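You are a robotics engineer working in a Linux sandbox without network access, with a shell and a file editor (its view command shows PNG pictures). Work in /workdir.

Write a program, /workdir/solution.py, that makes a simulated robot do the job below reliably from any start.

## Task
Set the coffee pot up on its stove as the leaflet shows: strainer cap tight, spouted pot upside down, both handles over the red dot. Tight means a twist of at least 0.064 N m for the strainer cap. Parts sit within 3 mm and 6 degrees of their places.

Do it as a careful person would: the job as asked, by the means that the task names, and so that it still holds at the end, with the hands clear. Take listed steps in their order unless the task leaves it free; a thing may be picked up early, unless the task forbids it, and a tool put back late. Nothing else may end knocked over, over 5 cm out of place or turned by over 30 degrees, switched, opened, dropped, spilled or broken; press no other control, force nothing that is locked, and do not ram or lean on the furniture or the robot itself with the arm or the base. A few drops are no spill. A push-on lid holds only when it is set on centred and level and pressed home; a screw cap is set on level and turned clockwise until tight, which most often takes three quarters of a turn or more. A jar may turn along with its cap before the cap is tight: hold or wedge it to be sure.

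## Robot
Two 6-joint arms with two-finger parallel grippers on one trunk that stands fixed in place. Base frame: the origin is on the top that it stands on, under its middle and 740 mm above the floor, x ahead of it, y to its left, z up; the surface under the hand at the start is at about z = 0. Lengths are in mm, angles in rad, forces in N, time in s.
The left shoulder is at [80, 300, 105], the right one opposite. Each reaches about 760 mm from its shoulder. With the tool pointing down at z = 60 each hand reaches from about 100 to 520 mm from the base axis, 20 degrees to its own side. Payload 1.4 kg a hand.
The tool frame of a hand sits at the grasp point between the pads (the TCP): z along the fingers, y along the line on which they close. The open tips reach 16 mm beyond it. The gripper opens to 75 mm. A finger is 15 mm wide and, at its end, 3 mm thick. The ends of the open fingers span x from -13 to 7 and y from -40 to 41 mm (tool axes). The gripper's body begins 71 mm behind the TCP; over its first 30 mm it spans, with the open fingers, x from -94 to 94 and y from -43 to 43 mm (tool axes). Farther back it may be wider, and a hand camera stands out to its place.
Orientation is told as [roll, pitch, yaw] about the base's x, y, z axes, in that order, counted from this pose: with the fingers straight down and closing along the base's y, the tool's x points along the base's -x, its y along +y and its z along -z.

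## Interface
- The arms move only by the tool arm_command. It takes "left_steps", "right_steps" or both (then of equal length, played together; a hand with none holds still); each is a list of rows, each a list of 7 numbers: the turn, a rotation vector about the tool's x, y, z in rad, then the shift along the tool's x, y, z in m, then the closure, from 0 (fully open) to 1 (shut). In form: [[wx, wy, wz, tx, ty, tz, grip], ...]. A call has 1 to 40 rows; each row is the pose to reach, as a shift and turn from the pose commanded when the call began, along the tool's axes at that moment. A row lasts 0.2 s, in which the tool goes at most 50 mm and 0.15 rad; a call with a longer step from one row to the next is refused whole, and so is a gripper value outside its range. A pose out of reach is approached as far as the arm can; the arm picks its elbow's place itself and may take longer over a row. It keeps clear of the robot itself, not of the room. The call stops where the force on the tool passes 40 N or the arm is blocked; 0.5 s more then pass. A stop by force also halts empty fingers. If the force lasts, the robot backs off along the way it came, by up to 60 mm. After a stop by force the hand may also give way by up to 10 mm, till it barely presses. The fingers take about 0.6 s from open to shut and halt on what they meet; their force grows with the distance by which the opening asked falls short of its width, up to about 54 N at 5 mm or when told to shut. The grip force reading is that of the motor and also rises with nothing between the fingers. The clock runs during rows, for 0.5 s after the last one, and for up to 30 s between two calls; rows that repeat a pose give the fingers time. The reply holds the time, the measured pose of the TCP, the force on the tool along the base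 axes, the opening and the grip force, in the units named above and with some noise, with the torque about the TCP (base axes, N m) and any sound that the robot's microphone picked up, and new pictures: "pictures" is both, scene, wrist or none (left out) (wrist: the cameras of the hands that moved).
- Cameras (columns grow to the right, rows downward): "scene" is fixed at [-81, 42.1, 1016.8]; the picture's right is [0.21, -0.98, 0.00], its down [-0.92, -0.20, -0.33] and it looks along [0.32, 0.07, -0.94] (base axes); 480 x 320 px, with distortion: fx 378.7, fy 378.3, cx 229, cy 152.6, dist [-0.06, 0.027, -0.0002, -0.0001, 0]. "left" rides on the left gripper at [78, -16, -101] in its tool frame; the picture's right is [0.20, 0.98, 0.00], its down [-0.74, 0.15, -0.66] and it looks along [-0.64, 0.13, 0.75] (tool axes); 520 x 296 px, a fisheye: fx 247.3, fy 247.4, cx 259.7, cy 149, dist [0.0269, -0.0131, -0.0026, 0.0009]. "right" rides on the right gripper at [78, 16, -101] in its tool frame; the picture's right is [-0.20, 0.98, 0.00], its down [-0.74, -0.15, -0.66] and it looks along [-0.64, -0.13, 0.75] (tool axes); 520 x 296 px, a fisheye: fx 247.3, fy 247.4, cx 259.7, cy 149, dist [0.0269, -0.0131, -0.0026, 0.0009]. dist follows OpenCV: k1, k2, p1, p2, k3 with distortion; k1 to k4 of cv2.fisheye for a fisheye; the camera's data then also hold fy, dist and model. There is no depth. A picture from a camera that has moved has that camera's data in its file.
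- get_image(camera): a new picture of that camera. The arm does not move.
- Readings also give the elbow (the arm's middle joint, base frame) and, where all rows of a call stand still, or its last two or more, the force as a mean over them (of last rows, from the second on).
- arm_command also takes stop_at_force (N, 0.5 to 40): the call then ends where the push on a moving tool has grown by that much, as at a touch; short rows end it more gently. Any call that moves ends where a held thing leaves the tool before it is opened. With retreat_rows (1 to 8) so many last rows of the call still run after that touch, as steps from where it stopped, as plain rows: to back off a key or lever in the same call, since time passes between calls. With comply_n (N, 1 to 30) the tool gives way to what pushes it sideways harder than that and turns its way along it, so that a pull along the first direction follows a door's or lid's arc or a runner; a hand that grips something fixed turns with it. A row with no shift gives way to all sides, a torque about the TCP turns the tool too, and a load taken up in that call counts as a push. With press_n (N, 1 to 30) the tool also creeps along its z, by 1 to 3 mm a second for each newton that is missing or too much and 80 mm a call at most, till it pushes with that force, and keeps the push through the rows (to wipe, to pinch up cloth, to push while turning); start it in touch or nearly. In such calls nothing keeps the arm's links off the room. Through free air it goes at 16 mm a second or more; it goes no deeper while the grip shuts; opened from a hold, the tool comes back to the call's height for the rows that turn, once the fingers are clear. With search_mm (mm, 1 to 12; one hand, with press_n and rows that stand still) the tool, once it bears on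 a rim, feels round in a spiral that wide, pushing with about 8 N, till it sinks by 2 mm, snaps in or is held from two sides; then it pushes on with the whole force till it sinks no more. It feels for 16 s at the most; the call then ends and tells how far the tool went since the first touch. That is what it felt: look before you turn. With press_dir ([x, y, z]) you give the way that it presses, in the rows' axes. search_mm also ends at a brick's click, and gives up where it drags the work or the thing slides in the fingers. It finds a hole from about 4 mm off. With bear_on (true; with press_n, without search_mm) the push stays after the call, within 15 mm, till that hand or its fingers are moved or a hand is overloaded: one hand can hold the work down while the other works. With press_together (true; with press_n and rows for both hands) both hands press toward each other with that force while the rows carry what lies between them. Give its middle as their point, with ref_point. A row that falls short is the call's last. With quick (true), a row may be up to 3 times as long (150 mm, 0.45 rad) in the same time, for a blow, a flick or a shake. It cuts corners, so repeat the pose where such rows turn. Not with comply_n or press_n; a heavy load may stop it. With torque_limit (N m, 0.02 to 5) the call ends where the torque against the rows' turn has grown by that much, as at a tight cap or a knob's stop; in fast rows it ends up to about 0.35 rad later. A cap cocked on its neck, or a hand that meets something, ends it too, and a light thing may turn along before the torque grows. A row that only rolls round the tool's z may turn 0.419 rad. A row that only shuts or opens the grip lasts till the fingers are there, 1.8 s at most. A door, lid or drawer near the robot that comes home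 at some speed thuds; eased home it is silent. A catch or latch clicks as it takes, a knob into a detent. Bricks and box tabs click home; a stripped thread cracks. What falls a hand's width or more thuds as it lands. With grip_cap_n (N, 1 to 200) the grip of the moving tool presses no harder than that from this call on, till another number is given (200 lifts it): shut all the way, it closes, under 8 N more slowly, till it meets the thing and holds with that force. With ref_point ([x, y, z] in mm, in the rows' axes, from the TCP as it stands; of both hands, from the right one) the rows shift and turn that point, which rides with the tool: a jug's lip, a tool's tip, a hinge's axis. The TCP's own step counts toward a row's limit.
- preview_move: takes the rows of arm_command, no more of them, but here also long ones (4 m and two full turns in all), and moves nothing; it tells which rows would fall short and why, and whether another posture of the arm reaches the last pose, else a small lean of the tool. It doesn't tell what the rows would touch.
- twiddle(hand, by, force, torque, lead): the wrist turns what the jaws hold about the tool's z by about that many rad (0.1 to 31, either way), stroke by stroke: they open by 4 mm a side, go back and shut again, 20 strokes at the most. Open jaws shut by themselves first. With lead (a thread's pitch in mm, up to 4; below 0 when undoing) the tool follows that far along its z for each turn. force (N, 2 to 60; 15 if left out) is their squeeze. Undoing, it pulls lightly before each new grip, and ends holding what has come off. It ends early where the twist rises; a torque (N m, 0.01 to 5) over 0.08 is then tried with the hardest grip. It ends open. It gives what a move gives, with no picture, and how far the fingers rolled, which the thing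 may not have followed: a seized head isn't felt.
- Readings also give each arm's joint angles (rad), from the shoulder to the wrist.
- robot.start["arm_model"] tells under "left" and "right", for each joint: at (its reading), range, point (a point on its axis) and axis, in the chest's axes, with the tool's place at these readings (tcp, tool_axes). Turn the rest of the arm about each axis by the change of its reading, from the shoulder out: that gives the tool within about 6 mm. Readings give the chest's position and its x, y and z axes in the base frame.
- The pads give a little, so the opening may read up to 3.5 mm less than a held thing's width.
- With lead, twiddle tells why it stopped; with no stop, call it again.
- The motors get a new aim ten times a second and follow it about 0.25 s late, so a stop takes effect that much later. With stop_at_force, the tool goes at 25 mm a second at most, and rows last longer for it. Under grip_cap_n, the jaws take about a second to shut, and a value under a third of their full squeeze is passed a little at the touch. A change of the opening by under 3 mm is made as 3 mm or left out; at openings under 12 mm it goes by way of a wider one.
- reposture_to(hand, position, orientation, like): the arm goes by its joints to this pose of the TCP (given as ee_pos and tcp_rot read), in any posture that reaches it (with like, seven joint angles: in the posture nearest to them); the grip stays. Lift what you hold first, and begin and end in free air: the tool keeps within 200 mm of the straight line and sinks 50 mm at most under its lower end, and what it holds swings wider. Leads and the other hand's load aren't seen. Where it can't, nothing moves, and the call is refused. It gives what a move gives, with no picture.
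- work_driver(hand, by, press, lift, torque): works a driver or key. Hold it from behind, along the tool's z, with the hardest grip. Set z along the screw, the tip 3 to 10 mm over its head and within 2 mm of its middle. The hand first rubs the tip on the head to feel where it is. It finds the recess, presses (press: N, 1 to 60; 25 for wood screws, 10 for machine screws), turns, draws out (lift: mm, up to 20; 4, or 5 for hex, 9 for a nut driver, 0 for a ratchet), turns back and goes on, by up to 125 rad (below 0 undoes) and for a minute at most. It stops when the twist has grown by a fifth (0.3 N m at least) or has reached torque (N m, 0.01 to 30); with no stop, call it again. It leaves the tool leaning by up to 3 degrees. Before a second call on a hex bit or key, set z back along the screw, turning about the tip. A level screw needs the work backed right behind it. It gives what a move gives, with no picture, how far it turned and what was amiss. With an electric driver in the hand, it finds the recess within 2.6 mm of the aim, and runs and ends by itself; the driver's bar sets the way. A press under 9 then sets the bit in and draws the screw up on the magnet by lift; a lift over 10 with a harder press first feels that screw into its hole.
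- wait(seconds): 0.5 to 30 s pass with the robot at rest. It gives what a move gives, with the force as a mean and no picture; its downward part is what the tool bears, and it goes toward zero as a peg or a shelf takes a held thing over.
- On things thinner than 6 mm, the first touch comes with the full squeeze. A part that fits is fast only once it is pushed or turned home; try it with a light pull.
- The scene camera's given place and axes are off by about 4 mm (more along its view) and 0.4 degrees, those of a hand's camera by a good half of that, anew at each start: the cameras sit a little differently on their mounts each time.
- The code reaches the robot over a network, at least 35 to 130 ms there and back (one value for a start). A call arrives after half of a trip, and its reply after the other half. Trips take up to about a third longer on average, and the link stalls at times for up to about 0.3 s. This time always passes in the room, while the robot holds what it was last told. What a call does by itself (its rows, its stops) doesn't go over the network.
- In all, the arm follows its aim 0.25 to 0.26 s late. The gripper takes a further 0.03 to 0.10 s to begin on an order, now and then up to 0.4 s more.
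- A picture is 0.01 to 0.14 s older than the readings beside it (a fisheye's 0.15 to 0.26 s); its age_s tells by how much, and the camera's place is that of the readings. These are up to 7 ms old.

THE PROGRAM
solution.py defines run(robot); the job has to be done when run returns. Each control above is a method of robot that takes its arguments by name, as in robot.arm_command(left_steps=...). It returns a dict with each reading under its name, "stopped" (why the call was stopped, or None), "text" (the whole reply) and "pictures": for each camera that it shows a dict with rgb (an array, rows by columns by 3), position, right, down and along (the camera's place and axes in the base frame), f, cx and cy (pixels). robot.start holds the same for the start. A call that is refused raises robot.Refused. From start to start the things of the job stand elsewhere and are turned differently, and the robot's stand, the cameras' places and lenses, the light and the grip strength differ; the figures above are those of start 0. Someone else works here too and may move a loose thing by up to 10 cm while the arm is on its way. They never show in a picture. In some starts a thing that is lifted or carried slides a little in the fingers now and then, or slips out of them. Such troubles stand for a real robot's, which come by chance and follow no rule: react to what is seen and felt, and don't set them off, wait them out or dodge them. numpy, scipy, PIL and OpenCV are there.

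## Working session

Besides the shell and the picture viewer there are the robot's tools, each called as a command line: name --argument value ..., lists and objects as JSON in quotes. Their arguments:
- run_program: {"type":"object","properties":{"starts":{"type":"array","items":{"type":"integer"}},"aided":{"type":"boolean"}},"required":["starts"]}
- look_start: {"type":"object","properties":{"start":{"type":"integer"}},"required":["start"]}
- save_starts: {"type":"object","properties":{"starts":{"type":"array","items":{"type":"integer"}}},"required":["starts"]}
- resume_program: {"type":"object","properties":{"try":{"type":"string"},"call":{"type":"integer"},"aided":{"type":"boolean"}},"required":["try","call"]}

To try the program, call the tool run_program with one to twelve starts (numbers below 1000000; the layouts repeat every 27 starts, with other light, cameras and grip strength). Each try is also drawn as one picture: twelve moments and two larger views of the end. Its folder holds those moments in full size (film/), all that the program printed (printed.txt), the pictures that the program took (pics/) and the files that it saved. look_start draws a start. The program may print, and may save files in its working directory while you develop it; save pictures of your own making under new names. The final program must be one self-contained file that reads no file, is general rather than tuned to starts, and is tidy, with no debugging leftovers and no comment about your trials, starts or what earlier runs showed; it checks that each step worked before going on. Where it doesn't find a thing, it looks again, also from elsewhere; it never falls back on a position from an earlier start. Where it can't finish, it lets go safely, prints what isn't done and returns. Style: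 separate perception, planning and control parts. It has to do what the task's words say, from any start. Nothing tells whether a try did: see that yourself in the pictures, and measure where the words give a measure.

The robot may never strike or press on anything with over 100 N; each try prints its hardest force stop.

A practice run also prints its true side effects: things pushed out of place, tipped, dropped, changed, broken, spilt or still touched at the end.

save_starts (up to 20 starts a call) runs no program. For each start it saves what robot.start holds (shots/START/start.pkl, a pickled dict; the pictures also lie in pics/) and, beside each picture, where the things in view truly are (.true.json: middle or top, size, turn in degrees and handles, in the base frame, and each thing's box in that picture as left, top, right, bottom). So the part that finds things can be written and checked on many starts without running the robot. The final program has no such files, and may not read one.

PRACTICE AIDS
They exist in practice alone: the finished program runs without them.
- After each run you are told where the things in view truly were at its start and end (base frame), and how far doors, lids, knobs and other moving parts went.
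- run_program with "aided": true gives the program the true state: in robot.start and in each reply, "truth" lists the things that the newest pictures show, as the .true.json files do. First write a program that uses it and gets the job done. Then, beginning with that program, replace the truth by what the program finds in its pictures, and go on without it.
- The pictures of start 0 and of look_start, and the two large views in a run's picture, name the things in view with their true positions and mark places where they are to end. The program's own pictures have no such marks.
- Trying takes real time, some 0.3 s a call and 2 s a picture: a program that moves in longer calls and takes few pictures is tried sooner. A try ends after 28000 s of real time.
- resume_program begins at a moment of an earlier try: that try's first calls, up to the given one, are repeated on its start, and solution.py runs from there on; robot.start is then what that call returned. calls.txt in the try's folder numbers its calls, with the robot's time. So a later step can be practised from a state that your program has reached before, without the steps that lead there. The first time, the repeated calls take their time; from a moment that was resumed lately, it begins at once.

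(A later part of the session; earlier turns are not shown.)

```bash
cd /workdir && cat src/4_tracking.py src/5_eyes.py
```

```text
# ======================================================================================
# Perception: fitting a thing's edges in a close picture
# ======================================================================================

# pose: the thing in the camera's frame. information, pull: the normal equations of a twist
# from that pose. met: how many edge points were found, and support: their share. surprise: the
# squared distance from the guess, in standard deviations. slopes: how a twist moves the points.
Fit = namedtuple("Fit", "pose information pull met support surprise slopes has_handle")

# These edges show only against some backgrounds or from close by, so they count for no support.
FAINT = ("foot", "close", "flank")


class Outline:
    """The points on a thing's edges that can be seen from an eye, in the thing's frame."""

    def __init__(self, edges, eye, is_on_table):
        parts = []
        for group, edge in enumerate(edges):
            points, outward = edge.points, edge.outward
            if edge.side in ("rod", "flank"):
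                outward = unit(np.cross(edge.tangent, eye - points)) * outward.sum(1)[:, None]
                points = points + outward
            view = unit(eye - points)
            facing, above = (view * unit(outward)).sum(1), (view * np.cross(outward, edge.tangent)).sum(1)
            is_seen = {"far": facing < -0.02, "near": facing > 0.05, "foot": (facing > 0.05) & (not is_on_table),
                       "close": norm(eye - points) < 170, "contour": abs(facing) < abs(above)}.get(edge.side, facing < 2)
            if edge.side not in ("rod", "flank", "arch", "contour"):
                is_seen &= above > 0.1
            labels = np.tile([group, edge.channel, edge.look, edge.side in FAINT, edge.side == "rod"], (len(points), 1))
            points = points + edge.drift * facing[:, None] * outward
            parts.append(np.hstack([points, outward, edge.tangent, labels])[is_seen])
        self.rows = np.vstack(parts)

    def keep(self, which):
        self.rows = self.rows[which]

    @property
    def points(self):
        return self.rows[:, :3]

    @property
    def groups(self):
        return self.rows[:, 9].astype(int)

    @property
    def is_faint(self):
        return self.rows[:, 12] > 0

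    @property
    def is_handle(self):
        return self.rows[:, 13] > 0

    def is_grey_on_grey(self, picture, pixels, normals):
        """Which points of a metal rim have no warm colour on either side, and so cannot show."""
        sides = [sample(picture.channels[WARMTH], pixels + offset * normals) for offset in (-3, 3)]
        return (self.rows[:, 10] == WARMTH) & (np.maximum(*sides) < 28)

    def trace(self, picture, in_camera):
        """The points' pixels, their normals, and how a twist moves them along these."""
        points = carry(in_camera, self.points)
        pixels = picture.pixels(points)
        slopes = np.stack([picture.pixels(points + 0.1 * axis) - pixels for axis in in_camera[:3, :3].T], -1) * 10
        along = unit(np.einsum("nij,nj->ni", slopes, self.rows[:, 6:9]))
        normals = along[:, ::-1] * (1, -1)
        normals *= np.sign(np.einsum("ni,nij,nj->n", normals, slopes, self.rows[:, 3:6]))[:, None]
        shifts = np.einsum("ni,nij->nj", normals, slopes)
        return pixels, normals, np.hstack([shifts, np.cross(self.points, shifts)])

    def steps(self, picture, pixels, normals, reach):
        """Offsets along the normals, and at each the step in the picture that the edge should make."""
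        offsets = np.arange(-reach - 3, reach + 3.1, 0.5)
        spots = (pixels[:, None, None] + offsets[:, None, None] * normals[:, None, None]
                 + np.array([[-1], [0], [1]]) * (normals[:, ::-1] * (1, -1))[:, None, None])
        profiles = np.array([sample(channel, spots).mean(-1) for channel in picture.channels[:BLUE]])
        slopes = 2 * gaussian_filter1d(profiles, 1.4, order=1)
        own, looks = (self.rows[:, 10].astype(int), np.arange(len(spots))), self.rows[:, 11:12]
        change = np.hypot(slopes[BRIGHTNESS], 0.7 * slopes[WARMTH])
        before = np.pad(maximum_filter1d(change, 11), ((0, 0), (11, 0)))[:, :-11]
        steps = np.select([looks == DARK_LINE, looks == END_OF_SMOOTH],
                          [6 * gaussian_filter1d(profiles[own], 1.8, order=2), (change - 2) * ramp(before, 7, 3.5)],
                          looks * slopes[own])
        return offsets[6:-6], (steps * (sample(picture.usable, spots[:, :, 1]) > 0.99))[:, 6:-6]


def best_twist(offsets, steps, slopes, spread):
    """Searches, by ever closer random draws, for the twist that lays the most points on edges."""
    random = np.random.default_rng(0)
    merit = np.clip(steps / 9, 0, 1)
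    root = np.linalg.cholesky(spread + 1e-10 * np.eye(6))
    slopes = slopes @ root
    draws = np.vstack([np.zeros(6), 1.3 * random.normal(size=(2500, 6))])
    for blur in (3, 2, 1.5, 1, 0.5):
        cells = np.round((slopes @ draws.T - offsets[0]) * 2).astype(int).clip(-1, len(offsets))
        table = np.pad(gaussian_filter1d(merit, blur, axis=1), ((0, 0), (0, 1)))
        scores = np.take_along_axis(table, cells, 1).sum(0) - 0.25 * (draws ** 2).sum(1)
        best = draws[np.argsort(-scores)[:25]]
        jitter = random.multivariate_normal(np.zeros(6), 0.4 * np.cov(best.T) + 1e-4 * np.eye(6), 500)
        draws = np.vstack([best, np.repeat(best, 20, 0) + jitter])
    return root @ draws[0]


def nearest_edges(offsets, steps):
    """For each point the offset of the best step near it, and whether there is one."""
    rows = np.arange(len(steps))
    inner = steps[:, 1:-1]
    is_peak = (inner >= steps[:, :-2]) & (inner > steps[:, 2:]) & (inner > 3.5)
    peak = np.argmax(is_peak * inner * np.exp(-0.5 * (offsets[1:-1] / 1.2) ** 2), 1)
    before, top, after = (steps[rows, peak + k] for k in range(3))
    fine = 0.25 * (before - after) / np.minimum(before - 2 * top + after, -1e-6)
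    return np.where(is_peak[rows, peak], offsets[peak + 1] + fine, 9.0), is_peak[rows, peak]


def edge_biases(groups, normals):
    """How far, in pixels, each edge as a whole may seem grown, shifted or flattened."""
    x, y = normals.T
    shapes = np.column_stack([0.25 * np.ones_like(x), 0.15 * normals, 0.2 * (x * x - y * y), 0.4 * x * y])
    return np.hstack([shapes * (groups == group)[:, None] for group in np.unique(groups)] + [0.1 * normals])


def fit_edges(picture, outline, guess, spread):
    """Fits an outline, from a guess of its pose in the camera with a covariance."""
    pixels, normals, slopes = outline.trace(picture, guess)
    doubt = np.sqrt(np.einsum("ni,ij,nj->n", slopes, spread, slopes).max())
    fitted = guess
    if doubt > 0.5:
        reach = int(min(3.5 * doubt + 2, 20))
        fitted = guess @ from_twist(best_twist(*outline.steps(picture, pixels, normals, reach), slopes, spread))
    for tolerance in (1.5, 1.0, 0.6, 0.45, 0.45):
        pixels, normals, slopes = outline.trace(picture, fitted)
        misses, is_found = nearest_edges(*outline.steps(picture, pixels, normals, 3))
        weights = is_found / (1 + (misses / tolerance) ** 2) / 0.6 ** 2
        columns = np.hstack([slopes, edge_biases(outline.groups, normals)])
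        normal = (columns.T * weights) @ np.column_stack([columns, misses])
        side = np.linalg.solve(normal[6:, 6:-1] + np.eye(len(normal) - 6), normal[6:])
        reduced = normal[:6] - normal[:6, 6:-1] @ side
        information, pull = reduced[:, :6], reduced[:, -1]
        moved = to_twist(inverse(guess) @ fitted)
        twist = np.linalg.solve(np.eye(6) + spread @ information, spread @ pull - moved)
        fitted, pull = fitted @ from_twist(twist), pull - information @ twist
    moved = to_twist(inverse(guess) @ fitted)
    surprise = moved @ np.linalg.solve(spread + 1e-10 * np.eye(6), moved)
    is_shown = (sample(picture.usable, pixels) > 0.99) & ~outline.is_faint
    is_met = is_shown & (np.abs(misses) < 0.8)
    is_due = is_met | (is_shown & ~outline.is_grey_on_grey(picture, pixels, normals))
    support = is_met.sum() / max(is_due.sum(), 0.45 * is_shown.sum(), 10)
    has_handle = (is_met & outline.is_handle).sum() >= max(0.6 * (is_shown & outline.is_handle).sum(), 11)
    return Fit(fitted, information, pull, (np.abs(misses) < 0.8).sum(), support, surprise, slopes[is_shown], has_handle)


def pixels_between(fit, other):
    """How far apart two fits of a thing lay the greater part of its edges."""
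    return np.percentile(np.abs(fit.slopes @ to_twist(inverse(fit.pose) @ other.pose)), 80)


# ======================================================================================
# Perception: the estimate of where everything truly is
# ======================================================================================

def spread_of(across, up, tilt, yaw):
    return np.array([across, across, up, tilt, tilt, yaw])


JOINT_PLAY = np.array([0.002, 0.002, 0.002, 0.004, 0.004, 0.004])
ARM_ERRORS = {
    "base": spread_of(15, 6, 0.015, 0.012), "camera": np.array([2, 2, 2, 0.004, 0.004, 0.004]),
    "offset": np.array([0.03, 0.03, 0.03, 0.05, 0.05, 0.05]), "play": JOINT_PLAY,
    "gain": np.full(6, 0.003), "sag": np.array([0, 0.004, 0.004, 0.01, 0.01, 0.01])}


def gravity_torques(tool, points, axes):
    """Roughly what the arm's own weight puts on each joint, in N m."""
    centres = np.array([(points[1] + points[2]) / 2, (points[2] + points[3]) / 2, points[3], points[4],
                        0.6 * points[5] + 0.4 * tool[:3, 3]])
    weights = np.array([0.01, 0.009, 0.004, 0.004, 0.008])
    beyond = np.triu(np.ones((6, 5)), -1) * weights
    levers = beyond @ centres - beyond.sum(1)[:, None] * points
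    return levers[:, 0] * axes[:, 1] - levers[:, 1] * axes[:, 0]


class World:
    """A Kalman filter over the arms' errors and the things' poses.

    Each thing is kept in the frame of its parent: the table (None), a hand or another thing.
    """

    def __init__(self):
        names = [(hand, kind) for hand in HANDS for kind in ARM_ERRORS] + list(THINGS)
        self.slot = {name: slice(6 * k, 6 * k + 6) for k, name in enumerate(names)}
        self.covariance = np.zeros((6 * len(names), 6 * len(names)))
        self.joints, self.parent, self.value = {}, {}, {}
        for hand, kind in names[:-len(THINGS)]:
            self.value[hand, kind] = np.zeros(6)
            self.loosen((hand, kind), ARM_ERRORS[kind])
        for hand in HANDS:
            self.parent[hand, "base"], self.value[hand, "base"] = None, pose(FOOT[hand])
            self.parent[hand, "camera"], self.value[hand, "camera"] = hand, CAMERA_IN_TOOL[hand]
        for hand in HANDS:
            # Straight ahead of its foot an arm reads its position within a few millimetres.
            ahead = pose(FOOT[hand] + (300, 0, 90), DOWN)
            self.joints[hand] = joints_for(hand, ahead)
            self.correct(hand, None, ahead, np.diag([1, 1, 1, 0, 0, 0]) / 3 ** 2)

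    # --- reading the estimate

    def things(self):
        return [name for name in THINGS if name in self.parent]

    def is_loose(self, name):
        return name in self.parent and self.parent[name] is None

    def held_by(self, hand):
        return next((name for name in self.things() if self.parent[name] == hand), None)

    def with_riders(self, name):
        """A thing and all that it carries."""
        return [name] + [rider for other in self.things() if self.parent[other] == name
                         for rider in self.with_riders(other)]

    def joint_terms(self, hand, q):
        return {"offset": 1.0, "play": 1.0, "gain": q - (0, 0.3, 1.3, 1.2, pi / 2, 0),
                "sag": gravity_torques(*arm_chain(hand, q))}

    def joint_error(self, hand, q):
        return sum(term * self.value[hand, kind] for kind, term in self.joint_terms(hand, q).items())

    def tool_at(self, hand, q):
        """The true pose of the tool at these joint readings."""
        return self.value[hand, "base"] @ pose(-FOOT[hand]) @ tool_pose(hand, q + self.joint_error(hand, q))

    def joints_at(self, hand, tool):
        """The joint readings at which the tool truly has this pose."""
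        true = joints_for(hand, pose(FOOT[hand]) @ inverse(self.value[hand, "base"]) @ tool)
        return true - self.joint_error(hand, true - self.value[hand, "offset"])

    def pose_of(self, name):
        if name is None:
            return np.eye(4)
        if name in HANDS:
            return self.tool_at(name, self.joints[name])
        return self.pose_of(self.parent[name]) @ self.value[name]

    def slopes_of(self, name):
        """How the errors of the estimate twist a frame, in its own axes."""
        if name is None:
            return np.zeros((6, len(self.covariance)))
        if name in HANDS:
            q = self.joints[name]
            true = q + self.joint_error(name, q)
            tool = tool_pose(name, true)
            slopes = adjoint(inverse(tool) @ pose(FOOT[name])) @ self.slopes_of((name, "base"))
            by_joint = np.kron(np.eye(2), tool[:3, :3].T) @ jacobian(name, true)
            for kind, term in self.joint_terms(name, q).items():
                slopes[:, self.slot[name, kind]] = by_joint * term
            return slopes
        slopes = adjoint(inverse(self.value[name])) @ self.slopes_of(self.parent[name])
        slopes[:, self.slot[name]] += np.eye(6)
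        return slopes

    def relative(self, name, seen_from):
        """The pose of one frame in another, with its slopes."""
        between = inverse(self.pose_of(seen_from)) @ self.pose_of(name)
        return between, self.slopes_of(name) - adjoint(inverse(between)) @ self.slopes_of(seen_from)

    def doubt(self, name, seen_from):
        slopes = self.relative(name, seen_from)[1]
        return slopes @ self.covariance @ slopes.T

    # --- changing it

    def slack(self, name, spread):
        """The covariance of a small move: by the tool's axes for a held thing, by the table's for a loose one."""
        axes = np.eye(4)
        if name in THINGS and self.parent[name] in HANDS:
            axes = inverse(self.value[name])
        elif name in THINGS and self.parent[name] is None:
            axes = pose(rotation=self.value[name][:3, :3].T)
        return covariance_in(axes, np.diag(np.square(spread)))

    def loosen(self, name, spread):
        self.covariance[self.slot[name], self.slot[name]] += self.slack(name, spread)

    def put(self, name, parent, local, spread):
        """Forgets what was known of a thing's pose and starts anew."""
        self.parent[name], self.value[name] = parent, local
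        self.covariance[self.slot[name]] = self.covariance[:, self.slot[name]] = 0
        self.loosen(name, spread)

    def hand_over(self, name, parent):
        """From now on the thing moves with another parent."""
        local, slopes = self.relative(name, parent)
        change = np.eye(len(self.covariance))
        change[self.slot[name]] = slopes
        self.covariance = change @ self.covariance @ change.T
< truncated lines 295-374 >
... in THINGS[name].solids]

    def obstacles(self, without):
        """The solids of the things. A part that is missed on the stove is kept clear of till it is found."""
        return ([solid for name in self.world.things() if name not in without for solid in self.solids_of(name)]
                + [solid for name, solids in self.ghosts.items() if name not in self.confirmed for solid in solids])

    def prepare(self, camera, data):
        """The picture, with what the fingers hide marked in it."""
        picture = Picture(data, self.wood.get(camera))
        self.wood[camera] = picture.wood
        if camera in HANDS:
            self.world.move_joints(camera, joints_for(camera, picture.pose @ inverse(CAMERA_IN_TOOL[camera])))
            picture.pose = self.world.pose_of((camera, "camera"))
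            picture.mask_fingers(inverse(self.world.value[camera, "camera"]), self.opening[camera])
        return picture

    def find_leaflet(self, picture):
        found = find(picture, self.materials_in(picture), LEAFLET_PATCHES, (-500, -1000, 1000, 1000), 12, 90, 0.2)[0]
        if found.score > 0.2:
            self.leaflet = upright(found.x, found.y, 0, found.yaw)
            # The wall is taken to be close behind the leaflet, unless the arms are farther back.
            balls = np.vstack([self.balls_of(hand) for hand in HANDS])
            depth = max(WALL_BEHIND_LEAFLET, (carry(inverse(self.leaflet), balls[:, :3])[:, 1] + balls[:, 3]).max() + 15)
            self.fixtures += [solid.placed(self.leaflet) for solid in LEAFLET_SOLIDS + [WALL.placed(upright(y=depth))]]

    def materials_in(self, picture, sought=None):
        """The materials in a picture, but for those of the robot, the leaflet and the other known parts."""
        usable = picture.usable.copy()
        picture.mask_solids(MAST + ARM_STANDS)
        for hand in HANDS:
            picture.mask_balls(self.balls_of(hand))
        if self.leaflet is not None:
            picture.mask_solids([solid.placed(self.leaflet) for solid in LEAFLET_SOLIDS])
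        for name in set(self.world.things()) - {"stove", *self.world.with_riders(sought)}:
            picture.mask_solids(self.solids_of(name))
        materials, picture.usable = picture.materials(), usable
        return materials

    def map_table(self, picture):
        """Notes and returns at which spots a picture shows bare table."""
        wood = sample(self.materials_in(picture)["wood"], picture.project(TABLE_SPOTS[:, None] + ring(20, 0, 12)))
        is_bare = wood.min(1) > 0.3
        is_near = (np.abs(TABLE_SPOTS - (270, 0, 0)) <= (210, 460, 0)).all(1)
        self.table_points += list(TABLE_SPOTS[is_bare & is_near, :2])
        return is_bare

    def is_on_table(self, spot, margin):
        things = [self.world.pose_of(name)[:2, 3] for name in self.confirmed if self.world.is_loose(name)]
        hull = cv2.convexHull(np.float32(self.table_points + things))
        return cv2.pointPolygonTest(hull, (float(spot[0]), float(spot[1])), True) > margin

    def finds(self, picture, name, kinds, area, step, count):
        """Where the colours tell of a thing within an area: scores, spots on the table, and postures."""
        materials, postures = self.materials_in(picture, name), [POSTURES[kind][0] for kind in kinds]
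        if name in self.fallen:
            materials["wood"], postures = np.maximum(materials["wood"], materials["brown"]), POSTURES[name]
        for posture in postures:
            patches = [(material, carry(posture.rest, points).round(1)) for material, points in posture.patches]
            turns = 180 // step if THINGS[name].has_yaw or is_lying(posture.rest) else 1
            for found in find(picture, materials, patches, area, step, turns, count=count):
                spot = upright(found.x, found.y, 0, found.yaw)
                if not self.is_taken(spot, name):
                    yield found.score, spot, posture

    def scan(self, picture, area, doubt, strictness):
        """Searches an area for the things that are not known yet. From afar the two cans look alike.

        Returns the scores and spots of the signs that are too faint to be believed.
        """
        fixtures, signs = SolidSet(self.fixtures), []
        for name in [name for name in SEARCH_ORDER if name not in self.world.things()]:
            kinds = CANS if name in CANS else [name]
            for score, spot, posture in sorted(self.finds(picture, name, kinds, area, 4, 5), key=lambda found: -found[0]):
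                is_mistake = any(other in kinds and norm(wrong - spot[:2, 3]) < 30 for other, wrong in self.mistakes)
                if is_mistake or fixtures.distances(carry(spot, [(0, 0, 30)])).min() < 10:
                    continue
                if score > strictness * SEARCH_ORDER[name]:
                    self.world.put(name, None, spot @ posture.rest, on_table(doubt, 0.12))
                    break
                signs.append((score, spot[:3, 3]))
        return signs

    def lose(self, name):
        """Takes in that a thing is not where it was. A part may have fallen."""
        self.confirmed.discard(name)
        self.fallen |= {name} & set(PARTS)
        self.ghosts.pop(name, None)
        self.lost_at = self.world.pose_of(name)[:3, 3]

    def forget(self, name):
        """Gives up a thing's place. It is not taken to be there again, and the part under it is in doubt."""
        self.mistakes.append((name, middle_of(name, self.world.pose_of(name))[:2]))
        if self.world.parent[name] in PARTS:
            self.lose(self.world.parent[name])
        for lost in reversed(self.world.with_riders(name)):
            if self.world.parent[lost] is not None:
                self.lose(lost)
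                self.ghosts[lost] = self.solids_of(lost)
            del self.world.parent[lost]

    def unevenness(self, picture, name):
        """How mottled a can's top is, if it shows: the boiler is open there, the pot has its flat bottom."""
        points = np.vstack([ring(radius, 60, radius) for radius in range(3, 25, 3)])
        pixels = picture.project(carry(self.world.pose_of(name), points))
        is_shown = sample(picture.usable, pixels) > 0.99
        if is_shown.mean() < 0.3:
            return None
        light = np.log(sample(cv2.GaussianBlur(picture.channels[BLUE], (0, 0), 1), pixels, 1.0))[is_shown]
        x, y, _ = points[is_shown].T
        terms = np.column_stack([x ** 0, x, y, x * x, x * y, y * y])
        return np.abs(light - terms @ np.linalg.lstsq(terms, light, rcond=None)[0]).mean()

    def outline_of(self, name, picture, in_camera):
        """The thing's edges that nothing hides."""
        eye = inverse(in_camera)[:3, 3]
        outline = Outline(posture_of(name, picture.pose @ in_camera).edges, eye, self.world.is_loose(name))
        points = carry(picture.pose @ in_camera, outline.points)
        is_hidden = sample(picture.usable, picture.project(points)) < 0.5 if len(points) else np.zeros(0, bool)
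        for solid in THINGS[name].solids:
            is_hidden |= solid.hides(outline.points, eye, -1.5)
        for other in set(self.world.things()) - {name}:
            for solid in self.solids_of(other):
                is_hidden |= solid.hides(points, picture.pose[:3, 3], 0.5)
        outline.keep(~is_hidden)
        return outline

    def fit(self, name, picture, guess, spread):
        outline = self.outline_of(name, picture, guess)
        if (~outline.is_faint).sum() < 12 or norm(guess[:3, 3]) > 450:
            return None
        fit = fit_edges(picture, outline, guess, spread)
        return fit if len(fit.slopes) else None

    def observe(self, hand, picture, wanted):
        """Fits what a hand's picture shows, and searches for the wanted things. Returns those found."""
        world, seen = self.world, set()
        for name in dict.fromkeys([*wanted, *(name for name in THINGS if name in self.confirmed)]):
            if world.parent[name] is not None:
                is_seen = self.follow(hand, picture, name, may_have_slipped=name in wanted)
            else:
                is_sure = (name not in self.fallen - self.confirmed
                           and np.trace(world.doubt(name, (hand, "camera"))[:3, :3]) < 8 ** 2)
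                is_seen = is_sure and self.follow(hand, picture, name)
                if not is_seen and (name in wanted or (is_sure and self.is_gone(hand, picture, name))):
                    is_seen = self.seek(hand, picture, name)
            if is_seen:
                seen.add(name)
        return seen

    def fit_in_place(self, hand, picture, name, shift=np.zeros(6), sunk=0.0):
        """Fits a thing about where it is expected, or so much lower, allowing for a shift."""
        world, camera = self.world, (hand, "camera")
        picture.pose = world.pose_of(camera)
        spread = world.doubt(name, camera) + world.slack(name, shift)
        return self.fit(name, picture, world.relative(name, camera)[0] @ upright(z=-sunk), spread)

    def is_gone(self, hand, picture, name):
        """Whether a thing's place is in plain view, and the thing is not there."""
        fit = self.fit_in_place(hand, picture, name)
        return fit is not None and len(fit.slopes) > 30 and fit.support < 0.25

    def follow(self, hand, picture, name, may_have_slipped=False):
        """Corrects the estimate by a thing that is about where it is expected. Tells whether it is."""
        fit = self.fit_in_place(hand, picture, name)
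        if may_have_slipped and fit is not None and trust(fit) < 0.8:
            is_held = self.world.parent[name] in HANDS
            shift, least = SLID_IN_FINGERS if is_held else PUSHED_ON_SEAT
            fits = {sunk: self.fit_in_place(hand, picture, name, shift, sunk)
                    for sunk in np.arange(0, GRIP_DEPTH[name] if is_held and trust(fit) < 0.5 else 1, 5)}
            sunk, shifted = max(fits.items(), key=lambda item: trust(item[1]) - 0.004 * item[0])
            if trust(shifted) > max(trust(fit) + 0.2, 0.65):
                if trust(fit) == 0 or pixels_between(fit, shifted) > least:
                    self.world.value[name] = self.world.value[name] @ upright(z=-sunk)
                    self.world.loosen(name, shift)
                    fit = shifted
                elif trust(fit) < 0.5:
                    return True
        if trust(fit) < (0.38 if is_lying(self.world.pose_of(name)) else 0.5):
            return False
        self.world.correct(name, (hand, "camera"), fit.pose, fit.information, fit.pull)
        return True

    def finds_handle(self, hand, picture, name):
        """Whether a can's handle is made out. If it is not where it is expected, it is sought all round the can."""
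        world, camera, leeway = self.world, (hand, "camera"), spread_of(1, 0, 0, 0.06)
        picture.pose = world.pose_of(camera)
        handle, turns = lattice(range(52, 85, 4), [0], [HANDLE_HEIGHT[name]]), np.arange(90) * pi / 45
        pixels = picture.project([carry(world.pose_of(name) @ upright(yaw=turn), handle) for turn in turns])
        darkness = sample(self.materials_in(picture, name)["dark grey"], pixels).mean(1)
        for k in (0, darkness.argmax()):
            turned = upright(yaw=turns[k])
            fit = self.fit(name, picture, world.relative(name, camera)[0] @ turned,
                           world.doubt(name, camera) + world.slack(name, leeway * (k > 0)))
            if darkness[k] > 0 and trust(fit) > 0.6 and fit.has_handle:
                if k > 0:
                    world.value[name] = world.value[name] @ turned
                    world.loosen(name, leeway)
                    world.correct(name, camera, fit.pose, fit.information, fit.pull)
                return True
        return False

    def guesses(self, picture, name, reach=130):
        """Places round a thing's last one at which it may be: each with its posture, and the doubt about it."""
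        last = self.world.pose_of(name)
        x, y, _ = middle_of(name, last)
        area = (x - reach, y - reach, x + reach, y + reach)
        for score, spot, posture in self.finds(picture, name, [name], area, 3, 3):
            if THINGS[name].has_yaw:
                turns = [0]
            else:
                turns = np.arange(12) * pi / 6 if is_lying(posture.rest) else [yaw_of(last)]
            if score > 0.2:
                for turn, doubt in itertools.product(turns, (FLAT, PROPPED) if name in self.fallen else [FLAT]):
                    yield spot @ upright(yaw=turn) @ posture.rest, posture, doubt

    def seek(self, hand, picture, name):
        """Searches the table round a thing's last place for it, and fits it there."""
        world, camera, fits = self.world, (hand, "camera"), []
        picture.pose = world.pose_of(camera)
        for place, posture, doubt in self.guesses(picture, name):
            guess = inverse(picture.pose) @ place
            fit = self.fit(name, picture, guess, self.spread_after_find(name, camera, guess, posture, doubt))
            if fit and fit.support > 0.55 and fit.met >= 18:
                fits.append((fit.met * fit.support * (1 if doubt is FLAT else 0.8), fit, place, doubt))
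        if fits:
            _, fit, place, doubt = max(fits, key=lambda entry: entry[0])
            miss = to_twist(inverse(world.relative(name, camera)[0]) @ fit.pose)
            expected = world.doubt(name, camera) + np.diag(spread_of(0.5, 2, 0.03, 0.03) ** 2)
            if miss @ np.linalg.solve(expected, miss) > 16:
                world.put(name, None, place, doubt)
            world.correct(name, camera, fit.pose, fit.information, fit.pull)
        return bool(fits)

    def is_taken(self, spot, name):
        """Whether another thing is known to be over a spot. A fallen part may lie on the stove's board."""
        solids = [solid for other in self.world.things() if other != name and self.world.is_loose(other)
                  for solid in self.solids_of(other)]
        if name in self.fallen and "stove" in self.world.things():
            solids[0] = cylinder(28, 0, 67).placed(self.world.pose_of("stove"))
        return bool(solids) and SolidSet(solids).distances(carry(spot, [(0, 0, 10)])).min() < 12

    def spread_after_find(self, name, camera, guess, posture, doubt):
        """What stays of a doubt once it is known where in the picture a thing shows, and about how it is turned."""
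        shown = pose(posture.patches[0][1].mean(0))
        ray, up = unit(inverse(guess @ shown)[:3, 3]), posture.rest[2, :3]
        across = (np.eye(3) - np.outer(ray, ray)) @ adjoint(inverse(shown))[:3]
        information = across.T @ across / 3 ** 2
        information[3:, 3:] += np.outer(up, up) / (0.08 if THINGS[name].has_yaw else 0.16) ** 2
        spread = (covariance_in(inverse(guess), self.world.doubt(camera, None))
                  + covariance_in(inverse(posture.rest), np.diag(doubt ** 2)))
        return np.linalg.solve(np.eye(6) + spread @ information, spread)
```

```bash
cd /workdir && sed -n 293,328p src/4_tracking.py; sed -n 1,48p src/5_eyes.py; cat src/7_control.py
```

```text
        change[self.slot[name]] = slopes
        self.covariance = change @ self.covariance @ change.T
        self.parent[name], self.value[name] = parent, local

    def rest(self, name, height, play):
        """Takes in that a part stands level on its parent, at a height and about on its axis."""
        seated = upright(z=height, yaw=yaw_of(self.value[name]))
        self.correct(name, self.parent[name], seated, np.diag(spread_of(play, 0.25, 0.003, np.inf) ** -2))

    def move_joints(self, hand, q):
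        """Takes in new readings. The play in a joint is renewed as it turns."""
        kept = np.exp(-np.abs(q - self.joints[hand]) / 0.15)
        slot = self.slot[hand, "play"]
        self.joints[hand] = q
        self.value[hand, "play"] = self.value[hand, "play"] * kept
        self.covariance[slot] *= kept[:, None]
        self.covariance[:, slot] *= kept
        self.loosen((hand, "play"), JOINT_PLAY * np.sqrt(1 - kept ** 2))

    def correct(self, name, seen_from, measured, information, pull=np.zeros(6)):
        """Takes in a measurement of one frame's pose in another."""
        total = np.zeros(len(self.covariance))
        for _ in range(3):
            between, slopes = self.relative(name, seen_from)
            miss = to_twist(inverse(between) @ measured) + slopes @ total
            shared = self.covariance @ slopes.T
            gain = shared @ np.linalg.inv(np.eye(6) + information @ slopes @ shared)
            change = gain @ (information @ miss + pull) - total
            total += change
            for key, value in self.value.items():
                step = change[self.slot[key]]
                self.value[key] = value @ from_twist(step) if value.ndim == 2 else value + step
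        self.covariance -= gain @ information @ shared.T
        self.covariance = (self.covariance + self.covariance.T) / 2


# ======================================================================================
# Perception: from pictures to the estimate
# ======================================================================================

TABLE_AREA = (-200, -860, 760, 860)
TABLE_SPOTS = lattice(range(-60, 661, 20), range(-700, 701, 20), [0])
SEARCH_ORDER = {"stove": 0.48, "burner": 0.28, "boiler": 0.45, "pot": 0.45, "basket": 0.4, "cap": 0.38}

# How a thing may move unnoticed, and from how many pixels on that is believed.
SLID_IN_FINGERS, PUSHED_ON_SEAT = (np.array([2.5, 0.3, 3, 0.015, 0.1, 0.06]), 1.0), (spread_of(3, 4, 0.1, 0.12), 2.0)


def on_table(across, yaw):
    """The doubt about a thing that stands on the table."""
    return spread_of(across, 0.05, 0.0005, yaw)


# A part that has fallen lies flat on the table, or on or against something low.
FLAT, PROPPED = on_table(60, 0.6), spread_of(60, 8, 0.2, 0.6)


def trust(fit):
    return 0.0 if fit is None or fit.surprise > 30 else fit.support


class Eyes:
    """Keeps the estimate up to date from pictures."""

    def __init__(self, world):
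        self.world = world
        self.opening = dict.fromkeys(HANDS, FULL_OPENING)
        self.wood = {}
        self.leaflet = None
        self.fixtures = MAST + ARM_STANDS
        self.confirmed, self.fallen = set(), set()
        self.mistakes, self.ghosts = [], {}
        self.lost_at = np.array([300.0, 0.0, 0.0])
        self.barred = {hand: [] for hand in HANDS}
        self.table_points = [(0.0, 0.0), *(foot[:2] for foot in FOOT.values())]

    def balls_of(self, hand):
        return arm_balls(hand, self.world.joints[hand], finger_balls(self.opening[hand]), self.world.pose_of(hand))

    def solids_of(self, name):
        frame = self.world.pose_of(name)
        return [solid.placed(frame) for solid in THINGS[name].solids]

    def obstacles(self, without):
# ======================================================================================
# Control
# ======================================================================================

# The most that a row moves: the TCP in mm, the tool and any joint in rad.
BRISK, CARRYING, GENTLE = (38, 0.125, 0.16), (22, 0.08, 0.11), (5, 0.04, 0.04)
MAX_ROWS = 40


class Lag:
    """How far each joint stays behind its command: by a bias, and by friction against its way."""

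    def __init__(self):
        self.values = np.column_stack([[0, 0, 0.004, 0, 0, 0], [0.005, 0.009, 0.009, 0.008, 0.005, 0.006]])
        self.covariances = np.tile(np.diag([0.004, 0.002]) ** 2, (6, 1, 1))

    def expected(self, ways):
        return self.values[:, 0] - ways * self.values[:, 1]

    def loosen(self, bias):
        self.covariances += np.diag([bias, bias / 4]) ** 2

    def learn(self, ways, lags, scatter):
        for j in np.nonzero(ways)[0]:
            row = np.array([1.0, -ways[j]])
            shared = self.covariances[j] @ row
            gain = shared / (row @ shared + scatter ** 2)
            self.values[j] += gain * np.clip(lags[j] - row @ self.values[j], -0.01, 0.01)
            self.covariances[j] -= np.outer(gain, shared)
        self.values[:, 1] = self.values[:, 1].clip(0.001, 0.03)


class Arm:
    """Drives one arm, so that its tool truly gets where it is sent."""

    def __init__(self, robot, eyes, hand):
        self.robot, self.eyes, self.world, self.hand = robot, eyes, eyes.world, hand
        self.lag = Lag()
        self.commanded = None
        self.closure = 0.0
        self.take(robot.start)

    @property
    def joints(self):
        return self.world.joints[self.hand]

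    @property
    def tool(self):
        return self.world.pose_of(self.hand)

    @property
    def opening(self):
        return self.eyes.opening[self.hand]

    @property
    def resting_command(self):
        return self.joints - self.lag.expected(0)

    def take(self, reply):
        """Takes in the readings; the TCP's position is finer than the joint angles."""
        q = np.array(reply[f"{self.hand}_joint angles"], float)[MOVING_JOINTS]
        miss = reply[f"{self.hand}_ee_pos"] - tool_pose(self.hand, q)[:3, 3]
        self.world.move_joints(self.hand, q + np.linalg.pinv(jacobian(self.hand, q)[:3]) @ miss)
        self.eyes.opening[self.hand] = float(reply[f"{self.hand}_gripper_width"])
        self.reply = reply

    def anchor(self):
        """Commands the pose that the arm has, so that its command is known."""
        self.commanded = tool_pose(self.hand, self.resting_command)
        angles = Rotation.from_matrix(self.commanded[:3, :3] @ DOWN).as_euler("xyz")
        try:
            self.take(self.robot.reposture_to(hand=self.hand, position=self.commanded[:3, 3].tolist(),
                                              orientation=angles.tolist()))
        except self.robot.Refused:
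            self.lag.loosen(0.01)

    def play(self, commands, closures=None, **options):
        """Sends joint commands as rows."""
        if self.commanded is None:
            self.anchor()
        tools = [tool_pose(self.hand, q) for q in commands]
        closures = [self.closure] * len(tools) if closures is None else closures
        twists = [to_twist(inverse(self.commanded) @ tool) for tool in tools]
        rows = [[*map(float, twist[3:]), *map(float, twist[:3] / 1000), float(closure)]
                for twist, closure in zip(twists, closures)]
        try:
            reply = self.robot.arm_command(**{f"{self.hand}_steps": rows}, **options)
        except self.robot.Refused as refusal:
            self.commanded = None
            raise Trouble(f"a move of the {self.hand} arm was refused: {refusal}") from refusal
        self.take(reply)
        self.commanded, self.closure = tools[-1], closures[-1]
        if "would meet" in reply["text"]:
            self.eyes.barred[self.hand].append(commands[-1])
        if reply["stopped"] or "out of reach" in reply["text"]:
            self.commanded = None
            raise Trouble(f"the {self.hand} arm was stopped: {reply['stopped'] or 'out of reach'}")

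    def timed(self, waypoints, speed):
        """Splits joint waypoints into runs of rows, each with a soft start and end."""
        tools = [tool_pose(self.hand, q) for q in waypoints]
        twists = np.array([to_twist(inverse(a) @ b) for a, b in zip(tools, tools[1:])])
        steps = np.column_stack([norm(twists[:, :3]), norm(twists[:, 3:]), np.abs(np.diff(waypoints, axis=0)).max(1)])
        clock = np.concatenate([[0], np.cumsum((steps / speed).max(1) + 1e-6)])
        runs = int(max(clock[-1] / (MAX_ROWS - 8), norm(twists[:, 3:]).sum() / 2.8)) + 1
        length = clock[-1] / runs
        count = next(n for n in range(1, MAX_ROWS) if self.paces(n).sum() >= length)
        times = np.cumsum(self.paces(count)) * length / self.paces(count).sum()
        return [np.column_stack([np.interp(run * length + times, clock, joint) for joint in waypoints.T])
                for run in range(runs)]

    @staticmethod
    def paces(count):
        return np.minimum(np.minimum(np.arange(1, count + 1), np.arange(count, 0, -1)) / 3, 1)

    def waypoints(self, tools):
        joints = [self.world.joints_at(self.hand, tool) for tool in tools]
        if not all(map(is_in_range, joints)):
            raise Trouble(f"a pose is out of the {self.hand} arm's reach")
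        return np.array(joints)

    def leading(self, start, run):
        """Commands that lead each joint by its lag, and the way in which each joint turns last."""
        commands, ways, turning_point = [], np.zeros(6), start
        for q in run:
            has_moved = (np.abs(q - turning_point) > 0.0004) | ((q - turning_point) * ways > 0)
            ways = np.where(has_moved, np.sign(q - turning_point), ways)
            turning_point = np.where(has_moved, q, turning_point)
            commands.append(q - self.lag.expected(ways))
        return commands, ways

    def follow(self, tools, speed, is_free=True, look=False):
        """Goes through true poses of the tool; at the end the joints slacken."""
        runs = self.timed(np.vstack([self.joints, self.waypoints(tools)]), speed)
        for run in runs:
            start = self.joints
            commands, ways = self.leading(start, run)
            self.play(commands + [commands[-1], commands[-1], run[-1] - self.lag.expected(0)],
                      **({"pictures": "wrist"} if look and run is runs[-1] else {}))
            if is_free:
                extent = min(norm(run[-1] - start), 0.5)
                self.lag.loosen(0.0004 + 0.004 * extent)
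                self.lag.learn(ways, self.joints - commands[-1], 0.003 + 0.008 * extent)

    def go(self, tool, speed=GENTLE, **options):
        self.follow(straight_line(self.tool, tool), speed, **options)

    def press_along(self, tools, push):
        """Follows poses while pressing straight down with a force, which stays on.

        Returns the clockwise twist that the hand then exerts, with the friction of its joints, in N m.
        """
        run = self.waypoints(tools)
        commands = [command + press_offset(self.hand, q, push) for command, q in zip(self.leading(run[0], run)[0], run)]
        self.play(self.ramp_to(commands[0]) + commands[1:] + commands[-1:] * 3)
        return self.reply[f"{self.hand}_wrist_torque"][2]

    def ramp_to(self, command):
        if self.commanded is None:
            self.anchor()
        start = joints_for(self.hand, self.commanded)
        return list(np.linspace(start, command, min(int(np.abs(command - start).max() / 0.025), 25) + 2)[1:])

    def relax(self):
        """Takes a push off."""
        self.play(self.ramp_to(self.resting_command))

    def set_opening(self, opening, rows=3, **options):
        closures = np.linspace(self.closure, 1 - np.clip(opening / FULL_OPENING, 0, 1), rows + 1)[1:].tolist()
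        self.play([self.resting_command] * (rows + 2), closures + closures[-1:] * 2, **options)
        self.lag.loosen(0.002)

    def picture(self):
        """The hand's newest picture."""
        pictures = self.reply.get("pictures") or self.robot.get_image(camera=self.hand)["pictures"]
        self.reply = {}
        return self.eyes.prepare(self.hand, pictures[self.hand])


class Crew:
    """Both arms, and what is known of the table."""

    def __init__(self, robot):
        self.robot = robot
        self.world = World()
        self.eyes = Eyes(self.world)
        self.arms = {hand: Arm(robot, self.eyes, hand) for hand in HANDS}
        self.last_picture = None

    def space(self, hand):
        return Space(self.eyes, hand).mind_other_arm(self.eyes)

    def nearest_hand(self, name):
        return min(HANDS, key=lambda hand: norm(self.world.pose_of(name)[:3, 3] - self.world.pose_of(hand)[:3, 3]))

    def travel(self, hand, tool, margin=ROUTE_MARGIN, look=False):
        """Goes to a pose round everything in the way; if need be, the other arm makes more room."""
        arm = self.arms[hand]
        try:
            route = self.space(hand).route(arm.tool, tool, margin)
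        except NoWay:
            self.park(other_hand(hand), 1.3)
            route = self.space(hand).route(arm.tool, tool, margin / 2)
        arm.follow(route, CARRYING if self.world.held_by(hand) else BRISK, look=look)

    def park(self, hand, swing=0.5):
        """Draws an arm up and outward, out of the other one's way."""
        arm, space = self.arms[hand], self.space(hand)
        tool = parking_place(space, swing)
        if norm(to_twist(inverse(arm.tool) @ tool)) > 30:
            try:
                route = space.route(arm.tool, tool, 25)
            except NoWay:
                route = space.route(arm.tool, tool, ROUTE_MARGIN / 2)
            arm.follow(route, BRISK)

    def look(self, hand, *wanted):
        """Takes in a picture of a hand's camera. Returns the things that were found in it."""
        self.last_picture = self.arms[hand].picture()
        return self.eyes.observe(hand, self.last_picture, wanted)

    def face(self, hand, point, margin, **choices):
        """Brings a hand's camera over a point. Tells whether that was possible."""
        self.park(other_hand(hand))
        tool = best_view(self.space(hand), point, margin, **choices)
        if tool is None:
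            return False
        try:
            self.travel(hand, tool, margin, look=True)
        except NoWay:
            return False
        return True

    def sees(self, hand, name):
        """Looks for a thing, which may show itself or by what it carries."""
        return bool(self.look(hand, name) & set(self.world.with_riders(name)))

    def view(self, hand, name, turn, margin):
        """Goes to look at a thing from close by. Tells whether it was found."""
        return self.face(hand, middle_of(name, self.world.pose_of(name)), margin, turn=turn) and self.sees(hand, name)
```

```bash
cd /workdir && sed -n 1,330p src/8_job.py
```

```text
# ======================================================================================
# The job: finding everything
# ======================================================================================

class Survey:
    """Finds the things and sees each from close by, which also shows the arms' errors."""

    def __init__(self, crew):
        self.crew, self.eyes, self.world = crew, crew.eyes, crew.world
        self.search, self.strictness = Search(self.eyes), 1.0
        self.mottle = {}
        self.calibrated = set()

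    def scan(self, picture, area, doubt):
        self.search.note(picture, self.eyes.scan(picture, area, doubt, self.strictness))

    def scan_scene(self, pictures=None):
        pictures = pictures or self.crew.robot.get_image(camera="scene")["pictures"]
        picture = self.eyes.prepare("scene", pictures["scene"])
        if self.eyes.leaflet is None:
            self.eyes.find_leaflet(picture)
        self.scan(picture, TABLE_AREA, 8)

    def scan_spot(self, spot):
        """Searches round a spot of the table with the camera of a hand."""
        for hand in hands_near(spot):
            if self.crew.face(hand, spot, 25, distances=(190, 250, 140)):
                self.crew.look(hand)
                self.scan(self.crew.last_picture, (*(spot[:2] - 220), *(spot[:2] + 220)), 15)
                return

    def searches(self):
        """Searches from one place after another, and pauses after each."""
        for swing in (0.5, 1.2):
            for hand in HANDS:
                self.crew.park(hand, swing)
            self.scan_scene()
            yield
            self.scan_scene()
            yield
        for _ in range(12):
            self.scan_spot(self.search.next_spot())
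            yield

    def calibrate(self, hand):
        """Looks at the stove from several sides."""
        if hand not in self.calibrated and "stove" in self.eyes.confirmed:
            self.calibrated.add(hand)
            for turn in (0, 1.2, -1.2):
                self.crew.view(hand, "stove", turn, 35)

    def sightings(self, name):
        """Looks at a thing from one side after another. Yields the hand whenever it is seen."""
        for hand in hands_near(self.world.pose_of(name)[:3, 3]):
            self.calibrate(hand)
            for turn in (-0.4, 0.8, -1.2):
                if self.crew.view(hand, name, turn, 35 if name == "stove" else 25):
                    yield hand

    def confirm(self, name):
        """Sees a find twice in the same pose, or gives it up."""
        places, mottles = [], []
        for _ in self.sightings(name):
            place = self.world.pose_of(name)
            if name in CANS and self.world.is_loose(name) and is_upright(place):
                mottle = self.eyes.unevenness(self.crew.last_picture, name)
                if mottle is None:
                    continue
                mottles.append(mottle)
                self.mottle[name] = np.mean(mottles[-2:])
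            if any(is_alike(earlier, place, 20, 0.4) for earlier in places):
                self.eyes.confirmed.add(name)
                self.eyes.fallen -= {name} if is_upright(place) else set()
                return
            places.append(place)
        self.eyes.forget(name)

    def make_out_handle(self, name, doubt=np.inf):
        """Looks at a can until its handle is seen, and its turn from the stove's is known within a doubt."""
        for hand in self.sightings(name):
            if (self.eyes.finds_handle(hand, self.crew.last_picture, name)
                    and self.world.doubt(name, "stove")[5, 5] < doubt ** 2):
                return
        raise Missing(name)

    def tell_cans_apart(self):
        are_standing = all(self.world.is_loose(name) and name not in self.eyes.fallen for name in CANS)
        if are_standing and self.mottle["pot"] > self.mottle["boiler"]:
            places = [self.world.pose_of(name) for name in CANS]
            for name, place in zip(CANS, places[::-1]):
                self.world.put(name, None, place, on_table(3, 0.25))
            self.mottle = dict(zip(CANS, sorted(self.mottle.values(), reverse=True)))

    def confirm_finds(self):
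        """Sees to the stove first, by which the hands' cameras are set right."""
        finds = [name for name in self.world.things() if name not in self.eyes.confirmed]
        for name in sorted(finds, key=lambda name: (name != "stove", hands_near(self.world.pose_of(name)[:3, 3]))):
            if name in self.world.things():
                self.confirm(name)

    def complete(self):
        """Goes on until every thing is confirmed. After a search in vain, it accepts fainter signs."""
        searches = self.searches()
        while len(self.eyes.confirmed) < len(THINGS):
            if next(searches, True):
                self.strictness, self.eyes.mistakes = max(self.strictness - 0.15, 0.55), []
                missing = ", ".join(name for name in THINGS if name not in self.eyes.confirmed)
                raise Trouble(f"could not find the {missing}")
            self.confirm_finds()
        self.search, self.strictness, self.eyes.mistakes = Search(self.eyes), 1.0, []
        self.tell_cans_apart()
        for hand in HANDS:
            self.calibrate(hand)


# ======================================================================================
# The job: handling the parts
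# ======================================================================================

# How a part may move as it is gripped, and afterwards, along and about the tool's axes.
AT_THE_GRIP = np.array([0.4, 1.3, 0.3, 0.008, 0.005, 0.02])
IN_THE_FINGERS = np.array([0.15, 0.05, 0.15, 0.001, 0.004, 0.002])
RETRY_OFFSETS = [(0, 0), (0, 0), (1.3, 0), (-1.3, 0), (0, 1.3), (0, -1.3)]

# The boiler's handle nearly outweighs it: let go with the handle up, it would rock over the posts.
HANDLE_DIP = radians(2)


def descent(entry):
    """The heights of a part on its way down: close together where it may catch, the last under its seat."""
    last = -1.5
    heights = [height for height in (entry - 5, entry - 11) if height > last + 3]
    return heights + list(np.linspace(entry - 11, last, int(max(entry - 11, 0) / 13) + 2)[1:])


class Handling:
    """Picks parts up, and sets them on the stove or on the table."""

    def __init__(self, crew, stack):
        self.crew, self.eyes, self.world, self.stack = crew, crew.eyes, crew.world, stack

    def is_holding(self, hand):
        name = self.world.held_by(hand)
        return name is not None and self.crew.arms[hand].opening > PARTS[name].width - 5

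    def check_hold(self, hand):
        if not self.is_holding(hand):
            raise Trouble(f"the {self.world.held_by(hand)} is no longer in the fingers")

    def expect(self, hand, name):
        if not self.crew.sees(hand, name):
            raise Missing(name)

    def bring(self, name, setbacks):
        """Takes a part to its seat, or to a spot from which it can be taken there."""
        seat = self.stack.seat_of(name)
        transfer, is_direct = plan_transfer(TransferPlanner, self.eyes, name, setbacks, seat)
        turn = pose(rotation=rot_z(yaw_of(inverse(seat) @ transfer.goal)) @ rot_y(HANDLE_DIP * (name == "boiler")))
        is_seated, is_near = self.stack.is_seated(name), norm(self.stack.miss_of(name)[:3, 3]) < 10
        self.take(name, transfer)
        if is_direct and is_near:
            self.seat(name, transfer.hand, turn, 2.5 if is_seated else min(PARTS[name].entry, 11) + 3)
            return
        self.lift(name, transfer.hand)
        checkpoint(self, name + " held", transfer=transfer, turn=turn)
        if is_direct:
            self.put_on(name, transfer.hand, turn)
        else:
            self.put_down(name, transfer.hand, transfer.goal)

    def stand_aside(self, name, setbacks):
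        """Stands a part on a free spot of the table or, if it has fallen, turns it toward that."""
        transfer, _ = plan_transfer(AsidePlanner, self.eyes, name, setbacks)
        self.take(name, transfer)
        self.lift(name, transfer.hand)
        checkpoint(self, name + " held", transfer=transfer)
        self.put_down(name, transfer.hand, transfer.goal)

    # --- picking up

    def take(self, name, transfer):
        self.crew.park(other_hand(transfer.hand))
        if transfer.opening < FULL_OPENING:
            self.crew.arms[transfer.hand].set_opening(transfer.opening)
        self.reach_for(name, transfer.hand, transfer.hold)
        self.grip(name, transfer.hand)

    def watch(self, hand, name):
        """Looks for a part that the hand is close to. Tells whether it was seen."""
        expected = self.world.pose_of(name)
        is_seen = self.crew.sees(hand, name)
        if not is_alike(expected, self.world.pose_of(name), 15, 0.35):
            raise Trouble(f"the {name} has been moved")
        return is_seen

    def reach_for(self, name, hand, hold):
        """Brings the open fingers round a part, looking on the way."""
        arm = self.crew.arms[hand]

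        def grasp():
            return level(self.world.pose_of(name)) @ hold

        def check():
            if not self.watch(hand, name):
                raise Missing(name)

        top = max(solid.outline()[:, 2].max() for rider in self.world.with_riders(name)
                  for solid in self.eyes.solids_of(rider))
        just_above = top - carry(grasp(), OPEN_FINGERS[:, :3])[:, 2].min() + 15
        self.crew.travel(hand, backed_off(grasp(), TransferPlanner.HOVER), look=True)
        check()
        arm.go(backed_off(grasp(), just_above), CARRYING, look=True)
        check()
        arm.go(grasp(), look=True)
        check()
        self.home_in(hand, grasp, name)

    def home_in(self, hand, target, name):
        arm = self.crew.arms[hand]
        for tolerance in (1.3, 1.5, 1.8, 2.2):
            if norm(arm.tool[:3, 3] - target()[:3, 3]) > tolerance:
                arm.go(target(), look=True)
                self.watch(hand, name)

    def grip(self, name, hand):
        arm, width = self.crew.arms[hand], PARTS[name].width
        self.world.hand_over(name, hand)
        arm.set_opening(width + 6, 2)
        arm.set_opening(width - 10, 4, pictures="wrist")
        self.world.loosen(name, AT_THE_GRIP)
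        if abs(arm.opening - width) > 4.5:
            raise Trouble(f"the fingers did not close on the {name}")
        self.crew.look(hand, name)

    def lift(self, name, hand):
        """Lifts a part clear. One that slides in the fingers is put down again, for a better hold."""
        arm, place, gripped = self.crew.arms[hand], self.world.pose_of(name), self.world.value[name]
        is_on_stove = norm(self.stack.miss_of(name)[:2, 3]) < 30
        height = PARTS[name].entry + 10 - self.stack.miss_of(name)[2, 3] if is_on_stove else TransferPlanner.LIFT
        arm.go(raised(arm.tool, height), look=True)
        self.check_hold(hand)
        self.world.loosen(name, 2 * IN_THE_FINGERS)
        is_seen = name in self.crew.look(hand, name)
        has_slid = not is_seen or norm((self.world.value[name] - gripped)[:3, 3]) > GRIP_DEPTH[name] / 2
        if has_slid and name not in self.eyes.fallen:
            if not is_on_stove:
                self.put_down(name, hand, level(place))
            raise Trouble(f"the {name} has slid in the fingers")

    # --- putting on the stove

    def tool_for(self, name, turn, height):
        """The pose of the tool that holds a part over its seat."""
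        return raised(self.stack.seat_of(name), height) @ turn @ inverse(self.world.value[name])

    def look_at_work(self, name, hand):
        """Looks at a held part and its seat, which may have moved unless it is the basket. Returns what was seen."""
        self.check_hold(hand)
        return self.crew.look(hand, name, *{PARTS[name].base} - {"basket"})

    def watch_work(self, name, hand):
        """The same for a part that is close over its seat."""
        self.look_at_work(name, hand)
        if norm(self.stack.miss_of(name)[:2, 3]) > 20:
            raise Trouble(f"the {name} is no longer over its seat")

    def hover(self, name, hand, turn):
        """Brings a part over its seat, so high that it stays clear even if it has slid, and looks."""
        space, entry = self.crew.space(hand), PARTS[name].entry
        tools = [self.tool_for(name, turn, entry + room) for room in np.linspace(min(GRIP_DEPTH[name] + 6, 30), 14, 5)]
        self.crew.travel(hand, next((tool for tool in tools if space.clearance(tool) > 3), tools[-1]), look=True)
        self.world.loosen(name, 2 * IN_THE_FINGERS)
        seen = self.look_at_work(name, hand)
        if name not in seen:
            raise Trouble(f"the {name} cannot be made out in the fingers")
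        if not seen & set(self.world.with_riders("stove")):
            raise Missing("stove")

    def put_on(self, name, hand, turn):
        self.hover(name, hand, turn)
        if norm(self.stack.miss_of(name)[:2, 3]) > 15:
            self.hover(name, hand, turn)
        self.crew.arms[hand].go(self.tool_for(name, turn, PARTS[name].entry + 8), look=True)
        self.watch_work(name, hand)
        self.seat(name, hand, turn, PARTS[name].entry + 3)

    def seat(self, name, hand, turn, height):
        """Centres a held part at a height, lowers it, and lets go; tries again where it catches."""
        for count, offset in enumerate(RETRY_OFFSETS, 1):
            aim = turn @ pose((*offset, 0))
            self.align(name, hand, aim, height)
            above = self.crew.arms[hand].tool
            # A cap that has caught the thread would take the basket with it, so it is never carried off.
            if self.lower(name, hand, aim, height) or (name == "cap" and count == len(RETRY_OFFSETS)):
                self.leave_on_stove(name, hand)
                return
            self.back_out(name, hand, above)
        raise Trouble(f"the {name} does not go onto its seat")

    def align(self, name, hand, aim, height):
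        """Holds a part at a height over its seat, and corrects until it is centred."""
        for attempt in range(7):
            self.crew.arms[hand].go(self.tool_for(name, aim, height), is_free=height > PARTS[name].entry, look=True)
            self.watch_work(name, hand)
            miss = inverse(aim) @ self.stack.miss_of(name)
            if norm(miss[:2, 3]) < 0.6 + 0.15 * attempt and abs(yaw_of(miss)) < 0.015 and miss[2, 3] < height + 2.5:
                return

    def lower(self, name, hand, aim, start):
        """Lowers a part onto its seat in steps. Tells whether it got there."""
        for height in descent(min(start, PARTS[name].entry)):
            self.crew.arms[hand].go(self.tool_for(name, aim, height), is_free=False, look=True)
            self.world.loosen(name, IN_THE_FINGERS)
            self.stack.nudge()
            self.watch_work(name, hand)
            miss = self.stack.miss_of(name)
            if miss[2, 3] > max(height, 0) + 4 or (height > 0 and self.stack.is_boiler_upset()):
                return False
        handle_dip = -miss[2, 0]
        return miss[2, 3] < PARTS[name].guided and (name != "boiler" or handle_dip > HANDLE_DIP / 4)

    def back_out(self, name, hand, above):
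        """Goes up again by the way it came, and checks that the boiler still stands."""
        self.crew.arms[hand].go(above, is_free=False, look=True)
        self.stack.nudge(4)
        self.watch_work(name, hand)
        self.stack.settle()
        if self.stack.is_boiler_upset():
            raise Trouble("the boiler has been pushed off its seat")
```

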